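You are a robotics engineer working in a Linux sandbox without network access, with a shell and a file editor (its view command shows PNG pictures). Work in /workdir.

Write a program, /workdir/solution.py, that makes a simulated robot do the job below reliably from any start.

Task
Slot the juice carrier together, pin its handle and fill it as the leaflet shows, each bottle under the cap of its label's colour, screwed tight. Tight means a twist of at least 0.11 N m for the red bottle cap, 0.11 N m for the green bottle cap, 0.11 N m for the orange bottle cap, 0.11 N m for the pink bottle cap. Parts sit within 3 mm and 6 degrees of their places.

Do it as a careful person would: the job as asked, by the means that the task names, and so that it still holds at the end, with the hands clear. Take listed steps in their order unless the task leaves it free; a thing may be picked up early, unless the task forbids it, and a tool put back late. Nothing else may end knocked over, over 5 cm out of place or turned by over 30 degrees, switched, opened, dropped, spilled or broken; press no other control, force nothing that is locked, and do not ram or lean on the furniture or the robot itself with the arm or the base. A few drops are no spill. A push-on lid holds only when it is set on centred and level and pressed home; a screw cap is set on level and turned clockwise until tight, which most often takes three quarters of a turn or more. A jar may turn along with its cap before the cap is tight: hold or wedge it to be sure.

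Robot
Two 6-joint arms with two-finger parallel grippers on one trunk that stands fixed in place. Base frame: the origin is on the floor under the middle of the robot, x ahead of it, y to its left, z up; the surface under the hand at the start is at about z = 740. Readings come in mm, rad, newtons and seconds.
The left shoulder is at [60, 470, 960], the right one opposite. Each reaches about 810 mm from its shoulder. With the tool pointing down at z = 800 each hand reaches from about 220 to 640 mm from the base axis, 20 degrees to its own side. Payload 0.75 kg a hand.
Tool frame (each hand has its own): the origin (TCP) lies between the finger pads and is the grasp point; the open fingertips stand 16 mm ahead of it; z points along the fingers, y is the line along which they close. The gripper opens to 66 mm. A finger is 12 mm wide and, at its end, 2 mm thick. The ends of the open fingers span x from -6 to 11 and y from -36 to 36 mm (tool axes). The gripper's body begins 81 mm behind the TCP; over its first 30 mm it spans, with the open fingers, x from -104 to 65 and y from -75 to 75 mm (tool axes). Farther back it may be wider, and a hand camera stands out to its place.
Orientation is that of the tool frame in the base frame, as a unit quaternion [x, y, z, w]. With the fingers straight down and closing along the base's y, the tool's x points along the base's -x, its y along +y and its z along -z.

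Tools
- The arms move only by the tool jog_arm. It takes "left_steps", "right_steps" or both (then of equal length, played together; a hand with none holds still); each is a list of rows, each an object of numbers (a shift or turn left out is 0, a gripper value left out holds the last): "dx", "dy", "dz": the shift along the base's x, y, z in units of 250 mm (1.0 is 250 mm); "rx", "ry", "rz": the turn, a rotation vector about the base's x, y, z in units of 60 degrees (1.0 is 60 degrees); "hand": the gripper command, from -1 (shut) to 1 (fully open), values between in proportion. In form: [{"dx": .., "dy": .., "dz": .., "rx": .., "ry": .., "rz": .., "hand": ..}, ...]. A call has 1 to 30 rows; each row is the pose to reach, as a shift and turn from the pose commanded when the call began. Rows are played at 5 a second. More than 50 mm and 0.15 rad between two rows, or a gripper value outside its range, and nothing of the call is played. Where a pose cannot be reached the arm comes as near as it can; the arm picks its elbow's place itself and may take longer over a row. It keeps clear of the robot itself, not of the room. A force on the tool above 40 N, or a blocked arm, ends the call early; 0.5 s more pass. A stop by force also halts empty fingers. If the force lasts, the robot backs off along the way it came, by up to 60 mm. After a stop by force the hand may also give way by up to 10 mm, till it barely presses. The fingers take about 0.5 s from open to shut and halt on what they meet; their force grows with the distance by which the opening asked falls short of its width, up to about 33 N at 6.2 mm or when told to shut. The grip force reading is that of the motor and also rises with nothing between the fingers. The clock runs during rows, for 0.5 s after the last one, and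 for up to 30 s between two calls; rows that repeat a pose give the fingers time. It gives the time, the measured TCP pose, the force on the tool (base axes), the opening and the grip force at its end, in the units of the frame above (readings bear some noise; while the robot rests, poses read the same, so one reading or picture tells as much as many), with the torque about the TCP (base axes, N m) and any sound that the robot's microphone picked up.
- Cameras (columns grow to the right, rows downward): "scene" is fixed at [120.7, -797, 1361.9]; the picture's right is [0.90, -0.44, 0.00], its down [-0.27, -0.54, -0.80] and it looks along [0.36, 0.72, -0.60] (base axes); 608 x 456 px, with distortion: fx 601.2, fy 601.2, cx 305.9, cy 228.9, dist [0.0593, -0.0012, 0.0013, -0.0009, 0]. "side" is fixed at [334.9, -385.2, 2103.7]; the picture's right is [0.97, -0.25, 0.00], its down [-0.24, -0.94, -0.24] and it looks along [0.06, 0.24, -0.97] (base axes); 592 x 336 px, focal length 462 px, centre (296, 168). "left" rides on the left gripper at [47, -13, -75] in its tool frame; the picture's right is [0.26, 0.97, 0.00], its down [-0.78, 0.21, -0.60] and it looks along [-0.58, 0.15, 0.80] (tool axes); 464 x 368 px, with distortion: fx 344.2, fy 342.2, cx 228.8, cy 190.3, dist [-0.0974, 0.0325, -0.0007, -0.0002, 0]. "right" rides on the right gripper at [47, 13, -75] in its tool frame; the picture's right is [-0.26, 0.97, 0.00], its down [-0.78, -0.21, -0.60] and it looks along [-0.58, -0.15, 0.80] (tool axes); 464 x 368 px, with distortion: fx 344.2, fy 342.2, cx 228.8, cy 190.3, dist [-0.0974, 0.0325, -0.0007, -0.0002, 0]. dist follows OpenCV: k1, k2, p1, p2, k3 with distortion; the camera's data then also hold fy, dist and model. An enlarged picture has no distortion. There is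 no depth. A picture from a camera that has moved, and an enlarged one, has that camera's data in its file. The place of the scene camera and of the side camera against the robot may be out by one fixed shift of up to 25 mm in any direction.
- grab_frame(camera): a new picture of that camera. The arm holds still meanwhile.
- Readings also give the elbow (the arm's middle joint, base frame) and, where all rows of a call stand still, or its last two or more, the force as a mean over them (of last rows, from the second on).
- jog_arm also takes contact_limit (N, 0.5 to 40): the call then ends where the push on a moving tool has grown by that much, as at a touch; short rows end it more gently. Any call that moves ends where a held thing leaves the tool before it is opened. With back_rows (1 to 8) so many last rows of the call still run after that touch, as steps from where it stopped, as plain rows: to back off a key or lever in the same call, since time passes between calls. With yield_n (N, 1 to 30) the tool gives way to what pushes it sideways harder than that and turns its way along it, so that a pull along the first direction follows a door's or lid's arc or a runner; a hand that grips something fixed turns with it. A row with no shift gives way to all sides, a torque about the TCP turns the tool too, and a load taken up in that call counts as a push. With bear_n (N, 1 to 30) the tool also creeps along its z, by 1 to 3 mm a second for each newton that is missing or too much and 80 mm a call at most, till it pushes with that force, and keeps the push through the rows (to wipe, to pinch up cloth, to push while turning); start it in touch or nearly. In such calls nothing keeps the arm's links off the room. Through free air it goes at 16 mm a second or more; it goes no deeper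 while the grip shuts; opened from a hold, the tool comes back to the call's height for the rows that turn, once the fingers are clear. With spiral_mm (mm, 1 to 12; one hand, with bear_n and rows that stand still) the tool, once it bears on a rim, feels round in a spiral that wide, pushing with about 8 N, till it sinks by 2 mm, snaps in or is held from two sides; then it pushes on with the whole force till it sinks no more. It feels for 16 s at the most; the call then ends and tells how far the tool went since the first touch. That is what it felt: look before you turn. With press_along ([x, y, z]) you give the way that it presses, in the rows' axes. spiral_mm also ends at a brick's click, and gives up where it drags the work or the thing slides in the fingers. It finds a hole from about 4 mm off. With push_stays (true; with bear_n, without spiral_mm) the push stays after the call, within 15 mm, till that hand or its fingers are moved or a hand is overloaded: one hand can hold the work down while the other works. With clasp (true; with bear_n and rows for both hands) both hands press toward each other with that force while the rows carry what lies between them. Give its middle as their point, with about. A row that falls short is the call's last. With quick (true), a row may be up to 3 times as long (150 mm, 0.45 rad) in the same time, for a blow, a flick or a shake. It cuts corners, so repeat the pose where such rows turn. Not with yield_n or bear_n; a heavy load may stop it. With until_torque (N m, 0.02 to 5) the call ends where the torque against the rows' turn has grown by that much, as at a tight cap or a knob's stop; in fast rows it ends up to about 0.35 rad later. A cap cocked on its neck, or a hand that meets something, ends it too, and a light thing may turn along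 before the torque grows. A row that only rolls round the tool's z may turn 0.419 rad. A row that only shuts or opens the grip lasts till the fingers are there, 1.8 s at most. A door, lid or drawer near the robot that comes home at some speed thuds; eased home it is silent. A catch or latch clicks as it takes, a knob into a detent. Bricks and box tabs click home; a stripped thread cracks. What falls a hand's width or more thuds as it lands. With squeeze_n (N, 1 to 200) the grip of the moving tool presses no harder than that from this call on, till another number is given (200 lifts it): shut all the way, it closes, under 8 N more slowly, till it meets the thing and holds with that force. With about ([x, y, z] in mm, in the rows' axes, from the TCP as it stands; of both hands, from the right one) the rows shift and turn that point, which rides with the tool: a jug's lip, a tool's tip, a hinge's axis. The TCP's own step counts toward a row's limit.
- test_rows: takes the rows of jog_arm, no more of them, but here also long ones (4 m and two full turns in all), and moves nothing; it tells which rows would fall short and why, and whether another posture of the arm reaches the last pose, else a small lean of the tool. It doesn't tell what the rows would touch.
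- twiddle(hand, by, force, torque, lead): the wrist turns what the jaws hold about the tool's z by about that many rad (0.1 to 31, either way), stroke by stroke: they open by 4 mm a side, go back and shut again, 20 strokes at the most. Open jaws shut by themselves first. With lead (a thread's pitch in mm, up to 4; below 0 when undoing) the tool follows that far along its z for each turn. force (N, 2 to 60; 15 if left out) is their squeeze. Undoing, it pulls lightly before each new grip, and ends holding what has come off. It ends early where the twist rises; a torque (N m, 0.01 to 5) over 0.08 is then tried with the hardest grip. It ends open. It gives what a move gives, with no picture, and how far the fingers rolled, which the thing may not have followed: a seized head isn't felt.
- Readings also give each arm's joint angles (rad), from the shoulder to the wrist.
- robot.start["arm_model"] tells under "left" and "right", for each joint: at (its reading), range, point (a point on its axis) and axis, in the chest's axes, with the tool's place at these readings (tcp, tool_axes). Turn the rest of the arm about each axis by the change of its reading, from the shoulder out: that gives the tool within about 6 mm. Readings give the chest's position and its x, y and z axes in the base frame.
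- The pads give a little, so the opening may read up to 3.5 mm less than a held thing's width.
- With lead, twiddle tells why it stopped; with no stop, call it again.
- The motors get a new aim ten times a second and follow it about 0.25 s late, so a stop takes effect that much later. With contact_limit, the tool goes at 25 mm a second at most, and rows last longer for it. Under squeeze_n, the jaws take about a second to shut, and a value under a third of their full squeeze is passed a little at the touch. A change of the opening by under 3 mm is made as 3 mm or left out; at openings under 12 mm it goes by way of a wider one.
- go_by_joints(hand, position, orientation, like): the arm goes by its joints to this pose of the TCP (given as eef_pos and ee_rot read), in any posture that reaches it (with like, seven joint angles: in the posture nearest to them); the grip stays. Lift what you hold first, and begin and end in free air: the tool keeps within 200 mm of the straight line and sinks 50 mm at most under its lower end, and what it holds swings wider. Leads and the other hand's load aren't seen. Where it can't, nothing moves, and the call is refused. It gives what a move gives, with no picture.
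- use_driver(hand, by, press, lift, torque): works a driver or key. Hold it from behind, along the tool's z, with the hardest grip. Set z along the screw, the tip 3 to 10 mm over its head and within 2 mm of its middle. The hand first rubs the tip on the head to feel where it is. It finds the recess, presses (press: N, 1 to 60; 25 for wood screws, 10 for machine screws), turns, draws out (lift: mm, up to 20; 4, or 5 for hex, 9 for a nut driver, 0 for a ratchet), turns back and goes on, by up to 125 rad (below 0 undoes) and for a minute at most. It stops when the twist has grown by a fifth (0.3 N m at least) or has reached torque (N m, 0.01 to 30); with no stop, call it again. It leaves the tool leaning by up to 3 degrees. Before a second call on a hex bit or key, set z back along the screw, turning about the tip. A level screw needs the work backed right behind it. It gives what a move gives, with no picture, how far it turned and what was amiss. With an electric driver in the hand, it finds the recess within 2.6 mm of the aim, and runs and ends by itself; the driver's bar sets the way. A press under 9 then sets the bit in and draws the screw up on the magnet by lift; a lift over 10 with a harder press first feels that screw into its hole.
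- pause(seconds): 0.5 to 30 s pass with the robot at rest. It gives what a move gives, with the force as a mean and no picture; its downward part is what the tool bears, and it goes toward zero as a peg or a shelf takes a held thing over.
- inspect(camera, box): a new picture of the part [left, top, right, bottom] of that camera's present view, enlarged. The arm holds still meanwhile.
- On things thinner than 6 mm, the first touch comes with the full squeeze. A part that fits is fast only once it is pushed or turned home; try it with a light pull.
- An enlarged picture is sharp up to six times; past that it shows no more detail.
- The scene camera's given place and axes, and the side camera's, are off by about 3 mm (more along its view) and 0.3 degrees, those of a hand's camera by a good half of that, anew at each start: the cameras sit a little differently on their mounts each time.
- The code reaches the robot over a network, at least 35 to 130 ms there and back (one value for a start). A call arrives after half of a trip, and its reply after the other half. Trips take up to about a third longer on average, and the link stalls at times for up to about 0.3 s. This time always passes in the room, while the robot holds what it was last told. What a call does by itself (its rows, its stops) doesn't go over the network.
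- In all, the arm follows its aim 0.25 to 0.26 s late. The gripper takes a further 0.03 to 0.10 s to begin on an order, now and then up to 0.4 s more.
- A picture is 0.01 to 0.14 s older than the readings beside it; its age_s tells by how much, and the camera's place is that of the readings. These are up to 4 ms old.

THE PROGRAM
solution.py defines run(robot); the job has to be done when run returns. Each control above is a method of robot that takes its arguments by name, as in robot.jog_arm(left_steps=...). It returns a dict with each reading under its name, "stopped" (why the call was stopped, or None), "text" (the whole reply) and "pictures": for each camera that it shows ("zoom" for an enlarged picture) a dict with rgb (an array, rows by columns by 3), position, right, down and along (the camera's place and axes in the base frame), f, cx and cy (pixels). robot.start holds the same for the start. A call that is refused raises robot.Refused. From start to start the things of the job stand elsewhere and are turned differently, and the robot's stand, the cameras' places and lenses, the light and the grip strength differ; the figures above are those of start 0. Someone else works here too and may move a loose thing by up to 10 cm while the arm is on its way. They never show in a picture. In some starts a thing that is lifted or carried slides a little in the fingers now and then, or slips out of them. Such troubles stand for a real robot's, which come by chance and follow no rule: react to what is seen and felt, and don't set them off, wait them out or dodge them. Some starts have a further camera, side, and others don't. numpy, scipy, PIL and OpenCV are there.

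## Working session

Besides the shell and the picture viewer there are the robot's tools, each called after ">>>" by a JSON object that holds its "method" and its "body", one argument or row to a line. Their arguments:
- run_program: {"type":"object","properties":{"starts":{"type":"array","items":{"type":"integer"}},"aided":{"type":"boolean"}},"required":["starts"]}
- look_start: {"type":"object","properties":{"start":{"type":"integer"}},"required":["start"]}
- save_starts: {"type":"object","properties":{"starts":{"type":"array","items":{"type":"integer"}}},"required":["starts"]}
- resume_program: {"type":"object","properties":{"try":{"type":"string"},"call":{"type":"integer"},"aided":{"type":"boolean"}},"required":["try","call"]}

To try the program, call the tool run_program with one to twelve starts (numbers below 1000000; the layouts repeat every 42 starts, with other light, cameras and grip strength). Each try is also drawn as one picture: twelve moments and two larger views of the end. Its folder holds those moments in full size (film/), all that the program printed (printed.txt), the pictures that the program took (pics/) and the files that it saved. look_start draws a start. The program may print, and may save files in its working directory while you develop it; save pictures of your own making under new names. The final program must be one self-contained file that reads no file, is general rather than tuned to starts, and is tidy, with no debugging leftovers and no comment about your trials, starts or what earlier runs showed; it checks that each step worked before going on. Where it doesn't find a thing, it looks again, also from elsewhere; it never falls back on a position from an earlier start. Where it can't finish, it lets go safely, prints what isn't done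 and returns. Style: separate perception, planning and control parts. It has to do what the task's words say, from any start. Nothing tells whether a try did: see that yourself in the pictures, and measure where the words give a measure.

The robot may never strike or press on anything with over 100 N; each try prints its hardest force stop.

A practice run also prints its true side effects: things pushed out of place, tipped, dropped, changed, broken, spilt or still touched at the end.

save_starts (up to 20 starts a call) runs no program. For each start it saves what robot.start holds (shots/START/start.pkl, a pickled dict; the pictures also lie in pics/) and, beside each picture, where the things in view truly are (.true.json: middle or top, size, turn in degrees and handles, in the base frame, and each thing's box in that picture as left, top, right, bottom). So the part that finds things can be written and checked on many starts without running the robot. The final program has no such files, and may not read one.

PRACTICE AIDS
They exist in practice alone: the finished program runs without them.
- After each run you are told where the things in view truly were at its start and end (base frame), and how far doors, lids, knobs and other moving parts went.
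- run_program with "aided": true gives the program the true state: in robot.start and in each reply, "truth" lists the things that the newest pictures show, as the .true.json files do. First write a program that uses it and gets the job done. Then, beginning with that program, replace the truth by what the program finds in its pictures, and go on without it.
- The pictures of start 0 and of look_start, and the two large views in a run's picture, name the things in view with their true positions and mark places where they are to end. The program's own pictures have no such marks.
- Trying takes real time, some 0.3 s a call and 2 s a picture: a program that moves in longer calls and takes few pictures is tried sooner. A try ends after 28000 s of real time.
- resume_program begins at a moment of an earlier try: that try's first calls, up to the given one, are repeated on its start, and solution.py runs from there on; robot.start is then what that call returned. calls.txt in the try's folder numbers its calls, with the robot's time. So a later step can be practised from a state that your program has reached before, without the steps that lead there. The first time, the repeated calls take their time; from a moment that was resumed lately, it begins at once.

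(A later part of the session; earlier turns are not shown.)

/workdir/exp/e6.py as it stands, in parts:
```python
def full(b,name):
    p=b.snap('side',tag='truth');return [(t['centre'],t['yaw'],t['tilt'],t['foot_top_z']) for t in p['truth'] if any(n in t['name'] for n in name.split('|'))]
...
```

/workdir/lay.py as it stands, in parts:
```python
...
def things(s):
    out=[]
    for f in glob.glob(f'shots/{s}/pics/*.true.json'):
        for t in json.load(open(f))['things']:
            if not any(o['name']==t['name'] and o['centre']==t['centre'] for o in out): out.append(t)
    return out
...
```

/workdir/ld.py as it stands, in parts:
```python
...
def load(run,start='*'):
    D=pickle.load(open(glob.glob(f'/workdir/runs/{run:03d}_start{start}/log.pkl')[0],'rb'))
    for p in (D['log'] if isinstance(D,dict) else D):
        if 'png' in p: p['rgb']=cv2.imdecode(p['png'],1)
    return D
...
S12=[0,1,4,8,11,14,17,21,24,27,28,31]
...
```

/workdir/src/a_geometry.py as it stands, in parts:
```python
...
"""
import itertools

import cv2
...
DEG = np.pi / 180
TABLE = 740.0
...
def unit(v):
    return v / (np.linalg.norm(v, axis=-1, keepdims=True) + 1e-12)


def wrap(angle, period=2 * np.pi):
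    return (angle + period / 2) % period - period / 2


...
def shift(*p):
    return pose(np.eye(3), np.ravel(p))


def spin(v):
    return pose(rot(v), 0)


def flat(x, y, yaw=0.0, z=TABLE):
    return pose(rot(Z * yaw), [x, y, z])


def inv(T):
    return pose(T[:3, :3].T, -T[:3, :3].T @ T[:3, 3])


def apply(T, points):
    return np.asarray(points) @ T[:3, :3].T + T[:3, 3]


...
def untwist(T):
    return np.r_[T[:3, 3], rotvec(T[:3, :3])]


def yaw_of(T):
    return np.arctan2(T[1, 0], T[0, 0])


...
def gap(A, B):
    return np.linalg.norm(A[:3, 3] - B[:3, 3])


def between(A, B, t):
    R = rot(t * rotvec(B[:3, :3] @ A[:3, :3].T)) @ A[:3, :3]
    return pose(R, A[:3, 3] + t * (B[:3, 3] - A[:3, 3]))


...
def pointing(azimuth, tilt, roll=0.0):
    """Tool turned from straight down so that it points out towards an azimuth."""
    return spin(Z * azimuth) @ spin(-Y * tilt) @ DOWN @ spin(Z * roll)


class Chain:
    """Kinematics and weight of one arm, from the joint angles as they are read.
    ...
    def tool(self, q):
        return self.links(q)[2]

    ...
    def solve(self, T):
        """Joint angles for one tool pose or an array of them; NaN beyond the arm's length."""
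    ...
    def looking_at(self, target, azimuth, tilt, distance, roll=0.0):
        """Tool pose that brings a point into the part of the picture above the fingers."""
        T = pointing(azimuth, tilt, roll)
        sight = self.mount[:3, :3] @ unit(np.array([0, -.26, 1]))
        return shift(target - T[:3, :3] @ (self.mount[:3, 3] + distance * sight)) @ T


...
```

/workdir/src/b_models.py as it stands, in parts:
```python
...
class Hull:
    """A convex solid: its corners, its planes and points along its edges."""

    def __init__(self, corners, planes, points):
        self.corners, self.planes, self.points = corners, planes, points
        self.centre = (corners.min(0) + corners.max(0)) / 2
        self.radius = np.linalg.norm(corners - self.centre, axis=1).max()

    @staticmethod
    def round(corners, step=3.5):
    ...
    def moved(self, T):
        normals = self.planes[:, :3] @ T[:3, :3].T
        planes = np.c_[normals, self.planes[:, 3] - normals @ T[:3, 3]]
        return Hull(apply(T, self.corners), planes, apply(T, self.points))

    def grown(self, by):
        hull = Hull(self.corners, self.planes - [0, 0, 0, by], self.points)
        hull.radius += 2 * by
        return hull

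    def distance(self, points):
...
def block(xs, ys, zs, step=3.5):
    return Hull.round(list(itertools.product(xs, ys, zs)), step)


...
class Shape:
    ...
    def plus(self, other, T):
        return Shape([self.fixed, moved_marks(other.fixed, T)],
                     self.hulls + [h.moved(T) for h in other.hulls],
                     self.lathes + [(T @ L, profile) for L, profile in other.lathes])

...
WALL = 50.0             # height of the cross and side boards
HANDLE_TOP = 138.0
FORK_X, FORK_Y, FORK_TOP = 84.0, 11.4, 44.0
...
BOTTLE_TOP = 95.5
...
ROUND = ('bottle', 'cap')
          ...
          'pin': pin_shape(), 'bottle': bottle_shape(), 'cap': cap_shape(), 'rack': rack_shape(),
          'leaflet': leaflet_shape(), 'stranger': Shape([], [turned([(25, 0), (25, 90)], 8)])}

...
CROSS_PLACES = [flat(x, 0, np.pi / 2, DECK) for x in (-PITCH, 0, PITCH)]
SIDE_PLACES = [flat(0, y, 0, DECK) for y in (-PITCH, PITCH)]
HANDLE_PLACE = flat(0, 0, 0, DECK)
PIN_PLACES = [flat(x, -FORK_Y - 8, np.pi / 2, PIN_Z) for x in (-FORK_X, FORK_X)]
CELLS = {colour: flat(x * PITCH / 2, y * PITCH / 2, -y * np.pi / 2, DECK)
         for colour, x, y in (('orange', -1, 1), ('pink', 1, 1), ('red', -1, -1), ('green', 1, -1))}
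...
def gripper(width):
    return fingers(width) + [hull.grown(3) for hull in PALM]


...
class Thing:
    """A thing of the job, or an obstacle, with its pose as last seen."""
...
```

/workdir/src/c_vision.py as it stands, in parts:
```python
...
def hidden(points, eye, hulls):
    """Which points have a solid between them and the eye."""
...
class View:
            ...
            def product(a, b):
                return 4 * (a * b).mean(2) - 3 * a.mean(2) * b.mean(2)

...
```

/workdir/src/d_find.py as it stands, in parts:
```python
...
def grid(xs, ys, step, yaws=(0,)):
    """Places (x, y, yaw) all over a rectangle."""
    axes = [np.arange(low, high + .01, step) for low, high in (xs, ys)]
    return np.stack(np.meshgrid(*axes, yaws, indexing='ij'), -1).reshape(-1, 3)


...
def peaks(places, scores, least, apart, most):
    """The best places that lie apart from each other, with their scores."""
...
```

```bash
cd /workdir && cat > src/e_plan.py <<'E'
from d_find import *
# ======================================================================== planning

PAD = 2.0               # tool x of the middle of the finger pads
TIP = 16.0              # tool z of the fingertips
APPROACH = 45.0         # length of the last straight stretch to a grasp
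BLOCKED = 4.0           # cost of having to move a loose thing out of the way
THICKNESS = {'cross': 6, 'side': 6, 'handle': 6, 'pin': 16, 'bottle': 26, 'cap': 30, 'floor': 2 * FORK_Y}


class Scene:
    """What stands on the table, as last seen."""

    def __init__(self, things, front, left):
        self.things, self.front, self.left = things, front, left
        self.carrier = things[0]
        self.cargo = []

    def fixed(self, but=()):
        return solids([thing for thing in self.things if not thing.loose], but)

    def loose(self, but=()):
        return [thing for thing in self.things if thing.loose and thing not in but]

    def solids(self, but=()):
        return solids(self.things, but)

    def move_carrier(self, T):
        for thing in self.cargo:
            thing.T = T @ inv(self.carrier.T) @ thing.T
        self.carrier.T = T

    def build_in(self, thing, place):
        self.things.remove(thing)
        self.carrier.shape = self.carrier.shape.plus(thing.shape, place)

    def on_table(self, points, margin):
        return (points[..., 0] > self.front + margin) & (points[..., 1] < self.left - margin)


def clearance(parts, poses, obstacles, enough=20.0):
    """Least distance from obstacles of solids that ride at each of the poses, up to enough."""
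    shape, poses = poses.shape[:-2], poses.reshape(-1, 4, 4)
    R, p = poses[:, :3, :3], poses[:, :3, 3]
    least = np.full(len(poses), float(enough))
    for part in parts:
        centres = R @ part.centre + p
        for obstacle in obstacles:
            near = np.flatnonzero((obstacle.distance(centres) < part.radius + enough) & (least > -3))
            if not len(near):
                continue
            normals = obstacle.planes[:, :3] @ R[near]
            offsets = (p[near] @ obstacle.planes[:, :3].T + obstacle.planes[:, 3])[..., None]
            close = (normals @ part.corners.T + offsets).min(2).max(1) < least[near]
            near, normals, offsets = near[close], normals[close], offsets[close]
            edges = (normals @ part.points.T + offsets).max(1).min(1) - part.growth
            corners = part.distance((obstacle.corners - p[near, None]) @ R[near]).min(1) - obstacle.growth
            least[near] = np.minimum(least[near], np.minimum(edges, corners))
    return least.reshape(shape)


def height_of(parts, poses):
    """How far the lowest corner of the solids is above the table."""
    return np.min([(poses[..., 2, :3] @ part.corners.T).min(-1) - part.growth for part in parts], 0) \
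        + poses[..., 2, 3] - TABLE


def risk(chain, poses, width, fixed, loose):
    """Cost of having the gripper at each pose: strain, narrow gaps, and loose things in the way."""
    parts = gripper(width)
    cost = np.where(height_of(parts, poses) > 1, chain.strain(poses), np.inf)
    ok = np.isfinite(cost)
    room, elbow_room = clearance(parts, poses[ok], fixed, 12), clearance(parts, poses[ok], loose, 15)
    cost[ok] += np.where(room > -1, 2 * np.exp(-room / 2.5), np.inf) + BLOCKED * np.exp(-(elbow_room - 3).clip(0) / 3)
    return cost


def in_the_way(parts, poses, things, margin):
    return [thing for thing in things if clearance(parts, poses, thing.hulls(), margin).min() < margin]


def grip_at(point, tilt, flip, beyond, azimuth=0.0):
    """Tool pose, in a thing's frame, with the pads on a point and the fingertips somewhat beyond it."""
    return shift(point) @ pointing(azimuth, tilt * DEG, flip * np.pi) @ shift(-PAD, 0, beyond - TIP)


def grips(kind):
    """The ways to hold a kind of thing, and their costs.  The fingers close along the thing's y."""
    points, tilts, beyond = {
        'cross': ([(s, 0, WALL - 9) for s in (-26, 26)], (0, 10, 20, 30, 40), 9),
        'side': ([(s, 0, WALL - 7) for s in (-54, -44, -32, -24, 24)], (0, 15, 25, 35, 45, 55), 7),
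        'handle': ([(s, 0, HANDLE_TOP - 9) for s in (-22, 0)], (0, 15, 30, 45), 12),
        'pin': ([(0, 0, 1)], (-20, -10, 0, 10, 20, 30, 40), 5),
        'bottle': ([(0, 0, BOTTLE_TOP - 7)], (0, 12, 20, 28, 36, 45), 6),
        'cap': ([(0, 0, 9)], (0, 12, 20, 28, 36, 45), 5)}[kind]
    options = list(itertools.product(points, tilts, (0, 1)))
    return (np.array([grip_at(point, tilt, flip, beyond) for point, tilt, flip in options]),
            np.array([(tilt / 50) ** 2 + (point[0] / 70) ** 2 + .15 * flip for point, tilt, flip in options]))


def likenesses(kind):
    """The turns about its upright axis that leave a thing the same."""
    count = 16 if kind in ROUND else 1 if kind == 'pin' else 2
    return np.array([spin(Z * 2 * np.pi * k / count) for k in range(count)])


class Berth:
    """Where a thing is to go and the way there.

    Stations are (distance, pose of the thing against its goal), from the goal outward.
    The thing may be let go at the first few of them.
    """

    def __init__(self, goals, stations, stops=1, costs=0.0):
        self.goals, self.costs = np.reshape(goals, (-1, 4, 4)), np.ravel(costs)
        self.distances, self.offsets = np.array([d for d, _ in stations]), np.array([T for _, T in stations])
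        self.stops = stops

    @staticmethod
    def from_above(goals, heights, **options):
        return Berth(goals, [(height, shift(0, 0, height)) for height in heights], **options)

    def offset(self, distance):
        k = np.clip(np.searchsorted(self.distances, distance) - 1, 0, len(self.distances) - 2)
        near, far = self.distances[k:k + 2]
        return between(self.offsets[k], self.offsets[k + 1], (distance - near) / (far - near))


def berth_for(kind, carrier, place):
    """The berth of a part at its place in the carrier."""
    goal = carrier @ place
    if kind == 'pin':
        outward = -np.sign(place[0, 3]) * DEG
        return Berth(goal, [(d, shift(-d, 0, 0) @ spin(X * outward * roll))
                            for d, roll in ((0, 4), (4, 14), (12, 17), (22, 17), (32, 17), (42, 17))])
    heights, stops = {'cross': ((0, 10, 22), 1), 'side': ((0, 6, 12, 17, 30, 45, 62), 4),
                      'handle': ((0, 30, 62), 1), 'bottle': ((0, 20, 40, 64), 1), 'cap': ((0, 10, 22), 1)}[kind]
    return Berth.from_above(goal, heights, stops=stops)


Transfer = collections.namedtuple('Transfer', 'cost side grip likeness opening goal short blockers')


def openings(kind):
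    """Openings of the fingers round a thing, and their costs."""
    return [(THICKNESS[kind] + play, cost) for play, cost in ((16, 0), (10, .15), (6, .4))]


def pick_path(tools):
    return np.array([tools @ shift(0, 0, -back) for back in (0, 15, 30, APPROACH)] + [shift(0, 0, 25) @ tools])


def pick_costs(scene, chain, thing, holds):
    """For each likeness of a thing and each grip: the cost of taking it, and the opening for that."""
    path = pick_path((thing.T @ likenesses(thing.kind))[:, None] @ holds)
    fixed, loose = scene.fixed([thing]), solids(scene.loose([thing]))
    widths, extras = zip(*openings(thing.kind))
    costs = np.array([extra + risk(chain, path, width, fixed, loose).max(0) for width, extra in zip(widths, extras)])
    return costs.min(0), np.array(widths)[costs.argmin(0)]


def plan_transfer(scene, chains, thing, berth):
    """The best way to take a thing to a berth in one grip, or None."""
    holds, hold_costs = grips(thing.kind)
    turns = likenesses(thing.kind)
    goals = (berth.goals[:, None] @ turns).reshape(-1, 4, 4)
    goal_costs = np.repeat(berth.costs + np.zeros(len(berth.goals)), len(turns))
    release = openings(thing.kind)[-1][0]
    fixed, loose = scene.fixed([thing]), scene.loose([thing])
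    best = None
    for side, chain in chains.items():
        picks, widths = pick_costs(scene, chain, thing, holds)
        for g in np.argsort(picks.min(0) + hold_costs):
            k = picks[:, g].argmin()
            if not picks[k, g] + hold_costs[g] < (best.cost if best else np.inf):
                break
            path = goals @ berth.offsets[:, None] @ holds[g]
            costs = np.maximum.accumulate(risk(chain, path, release, fixed, solids(loose))[::-1])[::-1]
            costs = (costs + .05 * berth.distances[:, None] + goal_costs)[:berth.stops]
            stop, j = np.unravel_index(costs.argmin(), costs.shape)
            cost = picks[k, g] + hold_costs[g] + costs[stop, j]
            if cost < (best.cost if best else np.inf):
                blockers = in_the_way(gripper(widths[k, g]), pick_path(thing.T @ turns[k] @ holds[g]), loose, 3.5)
                blockers += [t for t in in_the_way(gripper(release), path[stop:, j], loose, 3.5) if t not in blockers]
                best = Transfer(cost, side, holds[g], turns[k], widths[k, g], goals[j], berth.distances[stop], blockers)
    return best


def plan_parking(scene, chains, thing, takers, keep_out=(), count=5):
    """A berth on free parts of the table from where one of the takers can fetch a thing with ease."""
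    places = grid((scene.front, 700), (-560, scene.left), 14, np.arange(8) * np.pi / 4 if thing.kind == 'pin' else [0])
    places = places[scene.on_table(places, 45)]
    poses = np.array([flat(*place, TABLE + 8 * (thing.kind == 'pin')) for place in places])
    middles = (poses @ [15 * (thing.kind == 'pin'), 0, 0, 1])[:, :3]
    room = np.full(len(places), np.inf)
    for hulls, spare in [(keep_out, 12)] + [(other.hulls(), 25) for other in scene.things if other is not thing]:
        for hull in hulls:
            top = hull.corners[:, 2].max() - TABLE
            tall = 22 * (top > 45) + 14 * (thing.kind == 'bottle')
            for z in (10, 45):
                room = np.minimum(room, hull.distance(middles * [1, 1, 0] + (TABLE + z) * Z) - 20 - spare - tall)
    holds = grips(thing.kind)[0]
    useful = likenesses(thing.kind)[::4] @ holds[4]
    strain = np.min([chains[side].strain(poses[:, None] @ useful).min(1) for side in takers], 0)
    reach = np.min([chain.strain(poses[:, None] @ useful).min(1) for chain in chains.values()
                    if np.isfinite(pick_costs(scene, chain, thing, holds)[0]).any()] + [np.inf + room], 0)
    costs = strain + np.minimum(reach, 2) + np.exp(-room.clip(0) / 20) + np.linalg.norm(middles - thing.T[:3, 3], axis=1) / 600
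    found = peaks(places, np.where(room > 0, 1 / costs, 0), 0, 40, count)
    goals = [flat(*place, poses[0, 2, 3]) for place, _ in found]
    return goals and Berth.from_above(goals, (0, 15, 35), costs=[1 / score for _, score in found])


# ------------------------------------------------------------------------ caps

Stroke = collections.namedtuple('Stroke', 'cost side grip start sweep')
CAP_SET = BOTTLE_TOP - 8       # height of a cap's rim above its bottle's foot when it is set on
CAP_OPENING = 37.0


def cap_grip(tilt, flip):
    return grip_at((0, 0, 8), tilt, flip, 8)


def plan_strokes(scene, chains, bottle, cap):
    """The grip and the clockwise sweep with which a cap is best screwed down in its cell, or None."""
    step = 5 * DEG
    yaws = np.arange(72) * -step
    frames = np.array([flat(*bottle.T[:2, 3], yaw, bottle.T[2, 3] + CAP_SET - 4) for yaw in yaws])
    fixed, loose = scene.fixed([bottle, cap]), solids(scene.loose([bottle, cap]))
    best = None
    for side, tilt, flip in itertools.product(chains, (16, 22, 28, 34), (0, 1)):
        costs = risk(chains[side], frames @ cap_grip(tilt, flip), CAP_OPENING, fixed, loose)
        rolls = chains[side].solve(frames @ cap_grip(tilt, flip))[:, 5]
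        for length in range(4, 15):
            windows = (np.arange(72)[:, None] + np.arange(length + 1)) % 72
            total = costs[windows].max(1) + 12 / length + (tilt / 35) ** 2 + .2 * flip
            total[~(np.ptp(rolls[windows], axis=1) < 2.5)] = np.inf
            if total.min() < (best.cost if best else np.inf):
                best = Stroke(total.min(), side, cap_grip(tilt, flip), yaws[total.argmin()], length * step)
    return best


# ------------------------------------------------------------------------ where to work

def job_cost(chains, sites, options):
    """For each site, the least cost of a job; an option is (side, tool poses against the carrier, cost)."""
    best = np.full(len(sites), np.inf)
    for side, tools, cost in sorted(options, key=lambda option: option[2]):
        open_ = np.flatnonzero(best > cost + .05)
        best[open_] = np.minimum(best[open_], cost + chains[side].strain(sites[open_, None] @ tools).max(1))
    return best


def board_options(scene, chains, board, place):
    holds, costs = grips(board.kind)
    berth = berth_for(board.kind, np.eye(4), place)
    options = []
    for side, chain in chains.items():
        picks = np.minimum(pick_costs(scene, chain, board, holds)[0].min(0), np.inf) + costs
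        options += [(side, berth.goals[0] @ turn @ berth.offsets[[0, -1]] @ holds[g], picks[g] - picks.min())
                    for g in np.argsort(picks)[:10] if np.isfinite(picks[g]) for turn in likenesses(board.kind)]
    return options


def pin_options(place):
    berth = berth_for('pin', np.eye(4), place)
    return [(side, berth.goals[0] @ berth.offsets[[0, -1]] @ grip_at((0, 0, 1), tilt, flip, 5), (tilt / 20) ** 2 / 3)
            for side in SIDES for tilt in (0, 10, 20) for flip in (0, 1)]


def cell_options(chains, place, things):
    """The ends of a stroke on the cap in a cell; an arm that cannot reach the things needs them handed over."""
    options = []
    for side, chain in chains.items():
        handed = sum(not np.isfinite(chain.strain(t.T @ likenesses(t.kind) @ grips(t.kind)[0][6])).any() for t in things)
        for tilt, flip in itertools.product((22, 34), (0, 1)):
            ends = [place @ flat(0, 0, yaw * DEG, CAP_SET + up) @ cap_grip(tilt, flip)
                    for yaw, up in ((-24, 0), (24, 0), (0, 60))]
            options.append((side, np.array(ends), .8 * handed + (tilt - 22) / 25 + .2 * flip))
    return options


def footprint(margin):
    return [block((-102 - margin, 102 + margin), (-68 - margin, 68 + margin), (0, 60), 12)]


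def site_room(scene, sites):
    """Distance of the carrier at each site from the things that have to stay and from the table's edges."""
    corners = footprint(0)[0].corners @ sites[..., :3, :3].swapaxes(-1, -2) + sites[..., None, :3, 3]
    edges = np.minimum(corners[..., 0].min(-1) - scene.front, scene.left - corners[..., 1].max(-1))
    stay = solids([thing for thing in scene.things if thing.kind in ('rack', 'leaflet', 'stranger')])
    return np.minimum(edges, clearance(footprint(0), sites, stay, 30))


def crowding(scene, sites, margin):
    """For each loose thing, at which sites it would be in the way."""
    return {thing: clearance(footprint(0), sites, thing.hulls(), 80) < (margin if thing.kind == 'bottle' else 10)
            for thing in scene.loose()}


def rank_sites(scene, chains, now, later, margin):
    """Sites for the carrier, the best first, with their costs.

    The jobs of now have to be within reach; those of later had better be.  The present site is among them.
    """
    here = scene.carrier.T
    places = grid((scene.front + 75, 560), (-260, 200), 16, yaw_of(here) + np.arange(24) * 15 * DEG)
    sites = np.array([flat(*place) for place in places])
    sites = np.concatenate([[here], sites[site_room(scene, sites) > 13]])
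    costs = np.zeros(len(sites))
    for options in now:
        costs += job_cost(chains, sites, options)
        sites, costs = sites[np.isfinite(costs)], costs[np.isfinite(costs)]
    costs += np.minimum(sum(job_cost(chains, sites, options) for options in later), 3.5)
    shifts = np.linalg.norm(sites[:, :3, 3] - here[:3, 3], axis=1)
    turns = np.abs(wrap(np.arctan2(sites[:, 1, 0], sites[:, 0, 0]) - yaw_of(here)))
    costs += (shifts + turns > 0) * (1 + shifts / 250 + turns / 1.5) + .7 * sum(crowding(scene, sites, margin).values())
    return [(sites[k], costs[k]) for k in np.argsort(costs)]


Drag = collections.namedtuple('Drag', 'cost side grip sites blockers')


def carrier_grips(pinned):
    """Grips on the pinned handle, or else on a fork."""
    if pinned:
        holds, costs = grips('handle')
        return np.concatenate(HANDLE_PLACE @ likenesses('handle')[:, None] @ holds), np.tile(costs, 2)
    options = list(itertools.product((-FORK_X, FORK_X), range(4), (0, 20, 35, 48), (0, 1)))
    return (np.array([grip_at((x, 0, FORK_TOP - 11), tilt, flip, 9, k * np.pi / 2) for x, k, tilt, flip in options]),
            np.array([(tilt / 50) ** 2 + .2 * (k % 2) + .15 * flip for _, k, tilt, flip in options]))


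def drag_ways(here, site):
    """Ways over the table from one site to another, each as poses at most 12 mm and 6 degrees apart."""
    start = np.r_[here[:2, 3], yaw_of(here)]
    change = np.r_[site[:2, 3] - here[:2, 3], wrap(yaw_of(site) - yaw_of(here))]
    detours = [(0, 0)] + [(r * np.cos(a), r * np.sin(a)) for r in (35, 70) for a in np.arange(8) * np.pi / 4]
    for (first, last), detour in itertools.product(((.5, .5), (0, 0), (1, 1), (.2, .8)), detours):
        vias = [start + np.r_[change[:2] * share + detour, change[2] * turned]
                for share, turned in ((first, .5 * (first == .5)), (last, 1 - .5 * (first == .5)))]
        corners = [start] + vias + [start + change]
        legs = [np.linspace(a, b, int(np.ceil(np.abs((b - a) / [9, 9, .1]).max())) + 1)[1:]
                for a, b in zip(corners, corners[1:])]
        yield np.array([flat(*place) for place in np.vstack([[start]] + legs)])


def plan_drag(scene, chains, site, pinned, margin):
    """A drag of the carrier to a site, or as far towards it as one grip goes; None where there is no way."""
    holds, hold_costs = carrier_grips(pinned)
    width = 20 if pinned else 38
    ways = []
    for sites in drag_ways(scene.carrier.T, site):
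        room = site_room(scene, sites)
        if (room > np.minimum(room[0] - 1 + np.arange(len(sites)), 9)).all():
            blockers = [thing for thing, at in crowding(scene, sites, 14).items() if at.any()]
            blockers += [thing for thing, at in crowding(scene, site[None], margin).items() if at[0] and thing not in blockers]
            ways.append((len(sites) / 25 + .7 * len(blockers), sites, blockers))
    best = None
    fixed, loose = scene.fixed([scene.carrier]), scene.loose()
    for way_cost, sites, blockers in sorted(ways, key=lambda way: way[0])[:4]:
        rest = [thing for thing in loose if thing not in blockers]
        for side, chain in chains.items():
            tools = sites[:, None] @ holds
            costs = risk(chain, tools, width, fixed, solids(rest))
            costs[0] = risk(chain, pick_path(tools[0]), width, fixed, solids(rest)).max(0)
            costs[1:][~(np.abs(np.diff(chain.solve(tools), axis=0)).max(-1) < .5)] = np.inf
            undone = 1 - np.arange(len(sites)) / max(len(sites) - 1, 1)
            costs = np.maximum.accumulate(costs) + hold_costs + way_cost + (2 * (undone > 0) + 6 * undone)[:, None]
            costs[:min(4, len(sites) - 1)] = np.inf
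            end, g = np.unravel_index(costs.argmin(), costs.shape)
            if costs[end, g] < (best.cost if best else np.inf):
                swept = np.concatenate([pick_path(tools[0, g]), tools[:end + 1, g]])
                best = Drag(costs[end, g], side, holds[g], sites[:end + 1], blockers + in_the_way(gripper(width), swept, rest, 4))
    return best


# ------------------------------------------------------------------------ routes and viewpoints

def raised(chain, q, height):
    """Joints with the tool higher up, and nearer to the shoulder if need be."""
    T = chain.tool(q)
    inward = unit((chain.shoulder - T[:3, 3]) * [1, 1, 0])
    for back in (0, 20, 45, 80):
        higher = shift(Z * height + inward * back) @ T
        if np.isfinite(chain.strain(higher)) and np.abs(chain.solve(higher) - q).max() < 1.2:
            return chain.solve(higher)
    return q


def joint_line(chain, a, b, step):
    """Joint angles from a (left out) to b, with the tool moving by about a step or less between them."""
    sweep = np.abs(b - a) @ [450, 450, 400, 150, 200, 100]
    tools = [chain.tool(q) for q in np.linspace(a, b, int(sweep / 150) + 2)]
    longest = max(max(gap(A, B), 260 * np.linalg.norm(untwist(inv(A) @ B)[3:])) for A, B in zip(tools, tools[1:]))
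    return np.linspace(a, b, int(longest * (len(tools) - 1) / step) + 2)[1:]


def plan_route(chain, start, end, parts, obstacles, rest):
    """Corners, in joint angles, of a way that keeps the solids of the hand clear; None if there is none."""
    lifts = [(0, 0), (30, 30), (70, 0), (0, 70), (70, 70), (130, 50), (50, 130), (130, 130), (200, 120), (120, 200)]
    ways = [[raised(chain, start, a), raised(chain, end, b)] for a, b in lifts]
    ways += [[raised(chain, start, h), raised(chain, (start + end) / 2, 2 * h), raised(chain, end, h)] for h in (50, 110)]
    ways += [[raised(chain, start, h), rest, raised(chain, end, h)] for h in (0, 70, 150)]
    best, best_slack = None, -12
    for vias in ways:
        corners = [start]
        for q in vias + [end]:
            if np.abs(q - corners[-1]).max() > 1e-6:
                corners.append(q)
        line = [start] + [q for a, b in zip(corners, corners[1:]) for q in joint_line(chain, a, b, 14)]
        poses = np.array([chain.tool(q) for q in line])
        room = np.minimum(clearance(parts, poses, obstacles, 22), height_of(parts, poses))
        travel = np.r_[0, np.cumsum(np.linalg.norm(np.diff(poses[:, :3, 3], axis=0), axis=1))]
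        need = np.minimum(np.minimum(room[0] + .15 * travel, room[-1] + .15 * (travel[-1] - travel)) - 1.5, 20)
        slack = (room - need).min()
        if slack >= 0:
            return corners[1:]
        if slack > best_slack and room.min() > min(room[0], room[-1], 5) - 2:
            best, best_slack = corners[1:], slack
    return best


def viewpoints(chain, target, distances, obstacles):
    """Tool poses, well within reach and clear of things, from which the hand's camera sees a point; their strain."""
    outward = np.arctan2(*(target - chain.shoulder)[1::-1])
    poses = np.array([chain.looking_at(target, outward + azimuth * DEG, tilt * DEG, distance, roll * DEG)
                      for azimuth in range(-100, 101, 20) for tilt in (-30, -12, 6, 24, 42)
                      for distance in distances for roll in (-45, 0, 45)])
    poses = poses[(chain.strain(poses) < .9) & (height_of(gripper(66), poses) > 45)]
    poses = poses[clearance(gripper(66), poses, obstacles, 35) >= 35]
    return poses, chain.strain(poses)


def plan_view(chain, target, points, radius, obstacles, sights=()):
    """The tool pose from which most of the points are seen, across the lines of sight that there are already."""
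    poses, strain = viewpoints(chain, target, max(3.2 * radius, 200) * np.array([1, 1.35, 1.8]), obstacles)
    eyes = (poses @ chain.mount)[:, :3, 3]
    near = [hull for hull in obstacles if hull.distance(target) < 450]
    worth = np.exp(-.4 * strain) * np.linalg.norm(eyes - target, axis=1) ** -.4
    for sight in sights:
        worth *= .25 + np.linalg.norm(np.cross(unit(target - eyes), sight), axis=1)
    best, best_worth = None, 0
    for k in np.argsort(-worth)[:120]:
        if worth[k] > best_worth:
            seen = worth[k] * np.mean(~hidden(points, eyes[k], near)) ** 1.5
            if seen > best_worth:
                best, best_worth = poses[k], seen
    return best


def plan_calibration(chain, target, count):
    """Joint angles, as unlike each other as can be, from which the hand's camera sees a point from well above."""
    poses, _ = viewpoints(chain, target, (290, 360, 430), [])
    poses = poses[(height_of(gripper(66), poses) > 185) & (poses[:, 0, 3] < 560)]
    joints, chosen = chain.solve(poses), []
    apart = -np.linalg.norm(joints - joints.mean(0), axis=1)
    while len(chosen) < min(count, len(joints)):
        chosen.append(joints[apart.argmax()])
        apart = np.min([np.linalg.norm((joints - q) * [2, 2, 1.5, 1, 1, .5], axis=1) for q in chosen], 0)
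    return chosen
E
python3 - <<'E'
s=open('/workdir/src/a_geometry.py').read()
s=s.replace("import itertools\n","import collections\nimport itertools\n")
open('/workdir/src/a_geometry.py','w').write(s)
s=open('/workdir/src/b_models.py').read()
s=s.replace('''    def __init__(self, corners, planes, points):
        self.corners, self.planes, self.points = corners, planes, points
        self.centre = (corners.min(0) + corners.max(0)) / 2
        self.radius = np.linalg.norm(corners - self.centre, axis=1).max()
''','''    def __init__(self, corners, planes, points, growth=0.0):
        self.corners, self.planes, self.points, self.growth = corners, planes, points, growth
        self.centre = (corners.min(0) + corners.max(0)) / 2
        self.radius = np.linalg.norm(corners - self.centre, axis=1).max() + 2 * growth
''').replace("planes, apply(T, self.points))","planes, apply(T, self.points), self.growth)").replace('''        hull = Hull(self.corners, self.planes - [0, 0, 0, by], self.points)
        hull.radius += 2 * by
        return hull
''','''        return Hull(self.corners, self.planes - [0, 0, 0, by], self.points, self.growth + by)
''')
open('/workdir/src/b_models.py','w').write(s)
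E
cat > t5.py <<'E'
from dbg import *
from e_plan import *
import time,copy
def world(s):
    W=pickle.load(open(f'old/world{s}.pkl','rb'));th=[Thing(k,T@spin(Z*np.pi/2*(k=='pin')),c) for k,T,c in W['things']]
    return Scene(th,*W['table']),{h:Chain(h,W['errors'][h]) for h in SIDES}
def desc(p):
    if p is None: return 'NONE'
    G=p.grip;return f"{p.side[0]}{p.cost:.1f}/t{np.arccos(-G[2,2])/DEG:.0f}"+(f"s{(G@[2,0,8,1])[0]:.0f}o{p.opening}-{p.short}{p.blockers or ''}" if hasattr(p,'short') else f"w{p.sweep/DEG:.0f}" if hasattr(p,'sweep') else f"n{len(p.sites)}{p.blockers}")
if __name__=='__main__':
  for s in (map(int,sys.argv[1:]) if sys.argv[1:] else S12):
    sc,ch=world(s);t0=time.time();B=[t for t in sc.things if t.kind in('cross','side','handle')];PL=CROSS_PLACES+SIDE_PLACES+[HANDLE_PLACE]
    now=[];s2=copy.copy(sc);s2.things=[t for t in sc.things if not t.loose]
    for b,p in zip(B,PL): now.append(board_options(s2,ch,b,p));s2.things.remove(b)
    now+=[pin_options(p) for p in PIN_PLACES];later=[cell_options(ch,p,[t for t in sc.things if t.colour==c]) for c,p in CELLS.items()]
    R=rank_sites(sc,ch,now,later,45);T=sc.carrier.T
    print(s,'from',T[:2,3],round(yaw_of(T)/DEG),'sites',len(R),[len(o) for o in now],'%.1fs'%(time.time()-t0),end=' ')
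    if not R: print();continue
    site,c=R[0];d=plan_drag(sc,ch,site,False,45);print('to',site[:2,3],round(yaw_of(site)/DEG),'%.1f'%c,desc(d),'%.1fs'%(time.time()-t0))
    for b in d.blockers if d else []:
        be=plan_parking(sc,ch,b,['right'],[h.moved(T) for T in list(d.sites[::3])+[site] for h in footprint(0)]);p=be and plan_transfer(sc,ch,b,be);print('    park',b,desc(p),p and p.goal[:2,3])
        if p: b.T=p.goal
    sc.move_carrier(site);out=[]
    for b,pl in list(zip(B,PL))+list(zip([t for t in sc.things if t.kind=='pin'],PIN_PLACES)):
        out.append(desc(plan_transfer(sc,ch,b,berth_for(b.kind,site,pl))));sc.build_in(b,pl)
    print('   ',*out,'%.1fs'%(time.time()-t0))
    R=rank_sites(sc,ch,later,[],25);site2,c=R[0]
    if gap(site2,site)>0: print('    then',site2[:2,3],round(yaw_of(site2)/DEG),'%.1f'%c,desc(plan_drag(sc,ch,site2,True,25)));sc.move_carrier(site2)
    out=[]
    for kind in ROUND:
        for c,pl in CELLS.items():
            b=[t for t in sc.things if t.colour==c and t.kind==kind][0];pl=pl@shift(0,0,CAP_SET*(kind=='cap'));out.append(desc(plan_transfer(sc,ch,b,berth_for(kind,site2,pl))));b.T=site2@pl;b.loose=False
            if kind=='cap': out.append(desc(plan_strokes(sc,ch,[t for t in sc.things if t.colour==c][0],b)))
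    print('   ',*out,'%.1fs'%(time.time()-t0))
E
python3 t5.py 11 0 17
```

```text
11 from [370.3  48.8] -92 sites 968 [20, 20, 20, 20, 20, 20, 12, 12] 0.8s to [370.3  48.8] -92 5.3 l8.3/t0n1[] 1.8s
    l0.7/t0s-26o22-0 l0.7/t0s26o22-0 l0.8/t10s-26o22-0 l2.4/t35s-25o22-6 l5.6/t45s-45o12-17 l0.4/t15s1o22-0 NONE NONE 2.5s
    then [298. -84.] -107 4.1 r1.9/t15n16[red bottle]
    r0.5/t12s-0o42-0 r0.4/t12s-0o42-0 r0.4/t12s-0o42-0 l1.1/t28s-1o42-0 r1.2/t20s-1o46-0 r2.6/t22w35 r1.5/t28s-1o46-0 r2.7/t22w35 r0.8/t12s-1o46-0 r2.4/t28w45 r0.9/t12s-1o46-0 r2.7/t22w35 5.3s
0 from [ 425.4 -112.7] -86 sites 228 [36, 28, 28, 40, 28, 20, 12, 12] 0.8s to [ 358.7 -100. ] -101 5.4 r0.7/t0n11[] 1.7s
    l1.2/t10s-26o22-0 r2.0/t30s-26o16-0 r2.2/t40s-25o22-0 l2.4/t35s-25o22-6 l5.9/t45s-45o12-17 l1.1/t30s-20o22-0 NONE NONE 2.6s
    r1.1/t28s-1o42-0 r0.5/t12s-0o42-0 r0.4/t12s-0o42-0 r0.6/t20s-1o42-0 r1.0/t12s-1o46-0 r3.1/t16w30 r0.8/t12s-1o46-0 r2.8/t22w35 r0.8/t12s-1o46-0 r2.4/t28w45 r0.9/t12s-1o46-0 r2.6/t22w35 4.6s
17 from [ 490.8 -137.6] -93 sites 98 [36, 28, 24, 28, 20, 10, 12, 12] 0.6s to [ 349.1 -132. ] -93 5.9 r1.6/t0n17[orange bottle] 1.4s
    park orange bottle r1.6/t0s-0o42-0 [ 496.1 -322. ]
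    r1.7/t30s-26o16-0 r2.1/t30s-26o16-0 r2.5/t40s-25o22-0 l2.6/t35s-25o22-6 l6.1/t45s-45o12-17 l1.9/t45s-19o22-0 NONE NONE 2.4s
    r0.5/t12s-0o42-0 r1.2/t28s-1o42-0 r0.5/t12s-0o42-0 r0.5/t12s-0o42-0 r1.0/t12s-1o46-0 r2.7/t22w45 r0.8/t12s-1o46-0 r2.8/t22w35 r1.4/t20s-1o46-0 r2.4/t28w50 r0.8/t12s-1o46-0 r2.7/t22w40 3.8s
```

```bash
cd /workdir; ls; ls src; wc -l src/*; cat src/a_geometry.py
```

```text
cal12.pkl
dbg.py
exp
lay.py
lay2.py
ld.py
mont.py
old
out.sh
pics
runs
shots
solution.py
src
start0
t1.py
t2.py
t3.py
t4.py
t5.py
t6.py
v
a_geometry.py
b_models.py
c_vision.py
d_find.py
e_plan.py
  191 src/a_geometry.py
  287 src/b_models.py
  313 src/c_vision.py
  207 src/d_find.py
  461 src/e_plan.py
 1459 total
"""Builds the juice carrier, pins its handle, fills it and screws the caps on.

Parts of this file: geometry, models, perception, planning, control, the job.
Lengths are in mm, angles in rad, forces in N.  A pose is a 4 x 4 matrix.
"""
import collections
import itertools

import cv2
import numpy as np
from scipy.spatial import ConvexHull
from scipy.spatial.transform import Rotation

# ======================================================================== geometry

X, Y, Z = np.eye(3)
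DEG = np.pi / 180
TABLE = 740.0
SIDES = {'left': -1, 'right': 1}
OTHER = {'left': 'right', 'right': 'left'}


def unit(v):
    return v / (np.linalg.norm(v, axis=-1, keepdims=True) + 1e-12)


def wrap(angle, period=2 * np.pi):
    return (angle + period / 2) % period - period / 2


def rot(v):
    """Rotation matrix of a rotation vector."""
    return cv2.Rodrigues(np.asarray(v, float))[0]


def rotvec(R):
    return Rotation.from_matrix(R).as_rotvec()


def pose(R, p):
    T = np.eye(4)
    T[:3, :3], T[:3, 3] = R, p
    return T


def shift(*p):
    return pose(np.eye(3), np.ravel(p))


def spin(v):
    return pose(rot(v), 0)


def flat(x, y, yaw=0.0, z=TABLE):
    return pose(rot(Z * yaw), [x, y, z])


def inv(T):
    return pose(T[:3, :3].T, -T[:3, :3].T @ T[:3, 3])


def apply(T, points):
    return np.asarray(points) @ T[:3, :3].T + T[:3, 3]


def twist(x):
    return pose(rot(x[3:]), x[:3])


def untwist(T):
    return np.r_[T[:3, 3], rotvec(T[:3, :3])]


def yaw_of(T):
    return np.arctan2(T[1, 0], T[0, 0])


def lean_of(T):
    return np.arccos(np.clip(T[2, 2], -1, 1))


def gap(A, B):
    return np.linalg.norm(A[:3, 3] - B[:3, 3])


def between(A, B, t):
    R = rot(t * rotvec(B[:3, :3] @ A[:3, :3].T)) @ A[:3, :3]
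    return pose(R, A[:3, 3] + t * (B[:3, 3] - A[:3, 3]))


DOWN = spin(Y * np.pi)


def pointing(azimuth, tilt, roll=0.0):
    """Tool turned from straight down so that it points out towards an azimuth."""
    return spin(Z * azimuth) @ spin(-Y * tilt) @ DOWN @ spin(Z * roll)


class Chain:
    """Kinematics and weight of one arm, from the joint angles as they are read.

    Its errors are the offsets of the six joints, a twist of its foot and a twist of its camera.
    """

    UPPER = np.array([59.55, 0, 300])
    FORE = 300.0
    HAND = 199.8
    LOW = np.array([-1.9, -1.5, 0.5, -2.4, 0.28, -2.95])      # the range that plans keep to
    HIGH = np.array([1.9, 1.15, 2.8, 2.4, 2.1, 2.95])

    def __init__(self, side, errors=np.zeros(18)):
        self.sign = s = SIDES[side]
        self.offsets = errors[:6]
        self.foot = shift(60, -470 * s, 960) @ twist(errors[6:12])
        self.shoulder = self.foot[:3, 3]
        along = unit(np.array([-.5762, -.1531 * s, .8028]))
        down = unit(np.cross(along, [-.2564 * s, .9666, 0]))
        self.mount = pose(np.c_[np.cross(down, along), down, along], [47, 12.6 * s, -76.55]) @ twist(errors[12:])

    def links(self, q):
        """Points on the joint axes, the axes, and the tool's pose."""
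        s, q = self.sign, q + self.offsets
        waist = self.foot[:3, :3] @ rot(Z * s * q[0])
        elbow = self.shoulder + waist @ rot(Y * q[1]) @ self.UPPER
        fore = waist @ rot(Y * (q[1] + q[2]))
        wrist = elbow + fore[:, 2] * self.FORE
        rolled = fore @ rot(Z * s * q[3])
        R = rolled @ rot(Y * q[4]) @ rot(Z * s * q[5])
        points = np.array([self.shoulder, self.shoulder, elbow, wrist, wrist, wrist])
        axes = np.array([s * waist[:, 2], waist[:, 1], waist[:, 1], s * fore[:, 2], rolled[:, 1], s * R[:, 2]])
        return points, axes, pose(R, wrist + R[:, 2] * self.HAND)

    def tool(self, q):
        return self.links(q)[2]

    def jacobian(self, q, point=None):
        points, axes, T = self.links(q)
        return np.c_[np.cross(axes, (T[:3, 3] if point is None else point) - points), axes].T

    def weight(self, q):
        """Joint torques (N m) from the arm's own weight."""
        points, axes, T = self.links(q)
        shoulder, elbow, wrist = points[1:4]
        masses = [(1, .79, .3 * shoulder + .7 * elbow), (2, .32, .65 * elbow + .35 * wrist),
                  (3, .41, .15 * elbow + .85 * wrist), (4, .115, wrist + T[:3, 2] * 40),
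                  (5, .7, wrist + T[:3, 2] * 110 - T[:3, 0] * 10)]
        levers = np.cross(axes, Z)
        return sum((np.arange(6) <= last) * mass * 9.81e-3 * ((centre - points) * levers).sum(1)
                   for last, mass, centre in masses)

    def solve(self, T):
        """Joint angles for one tool pose or an array of them; NaN beyond the arm's length."""
        s, a, b = self.sign, np.linalg.norm(self.UPPER), self.FORE
        T = inv(self.foot) @ T
        x, y, z = np.moveaxis(T[..., :3, 3] - T[..., :3, 2] * self.HAND, -1, 0)
        azimuth, slope, d = np.arctan2(y, x), np.arctan2(np.hypot(x, y), z), np.sqrt(x * x + y * y + z * z)
        with np.errstate(invalid='ignore'):
            upper = slope - np.arccos((a * a + d * d - b * b) / (2 * a * d))
            fore = slope + np.arccos((b * b + d * d - a * a) / (2 * b * d))
        upper = upper - np.arctan2(self.UPPER[0], self.UPPER[2])
        ca, sa, cf, sf = (v[..., None] for v in (np.cos(azimuth), np.sin(azimuth), np.cos(fore), np.sin(fore)))
        outward, across = ca * T[..., 0, :3] + sa * T[..., 1, :3], ca * T[..., 1, :3] - sa * T[..., 0, :3]
        under, along = cf * outward - sf * T[..., 2, :3], sf * outward + cf * T[..., 2, :3]
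        q = [s * azimuth, upper, fore - upper, s * np.arctan2(across[..., 2], under[..., 2]),
             np.arccos(along[..., 2].clip(-1, 1)), s * np.arctan2(along[..., 1], -along[..., 0])]
        return np.stack(q, -1) - self.offsets

    def strain(self, T):
        """Nought for a tool pose that is reached with ease, one at the end of the range, infinite beyond."""
        q = self.solve(T)
        room = np.nan_to_num(np.minimum(q - self.LOW, self.HIGH - q), nan=-1)
        return np.where(room.min(-1) > 0, np.exp(-room / .2).sum(-1), np.inf)

    def joints_read(self, reply, side):
        """Joint angles from a reply, sharpened by its finer reading of the tool's pose."""
        q = np.array(reply[side + '_joint angles'])[[0, 1, 3, 4, 5, 6]]
        T = self.tool(q)
        R = Rotation.from_quat(reply[side + '_ee_rot']).as_matrix()
        miss = np.r_[reply[side + '_eef_pos'] - T[:3, 3], rotvec(R @ T[:3, :3].T)]
        trust = 1 / np.repeat([.12, .0015], 3)
        J = self.jacobian(q) * trust[:, None]
        return q + np.linalg.solve(J.T @ J + np.eye(6) / .00065 ** 2, J.T @ (miss * trust))

    def looking_at(self, target, azimuth, tilt, distance, roll=0.0):
        """Tool pose that brings a point into the part of the picture above the fingers."""
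        T = pointing(azimuth, tilt, roll)
        sight = self.mount[:3, :3] @ unit(np.array([0, -.26, 1]))
        return shift(target - T[:3, :3] @ (self.mount[:3, 3] + distance * sight)) @ T


NOMINAL = {side: Chain(side) for side in SIDES}
```

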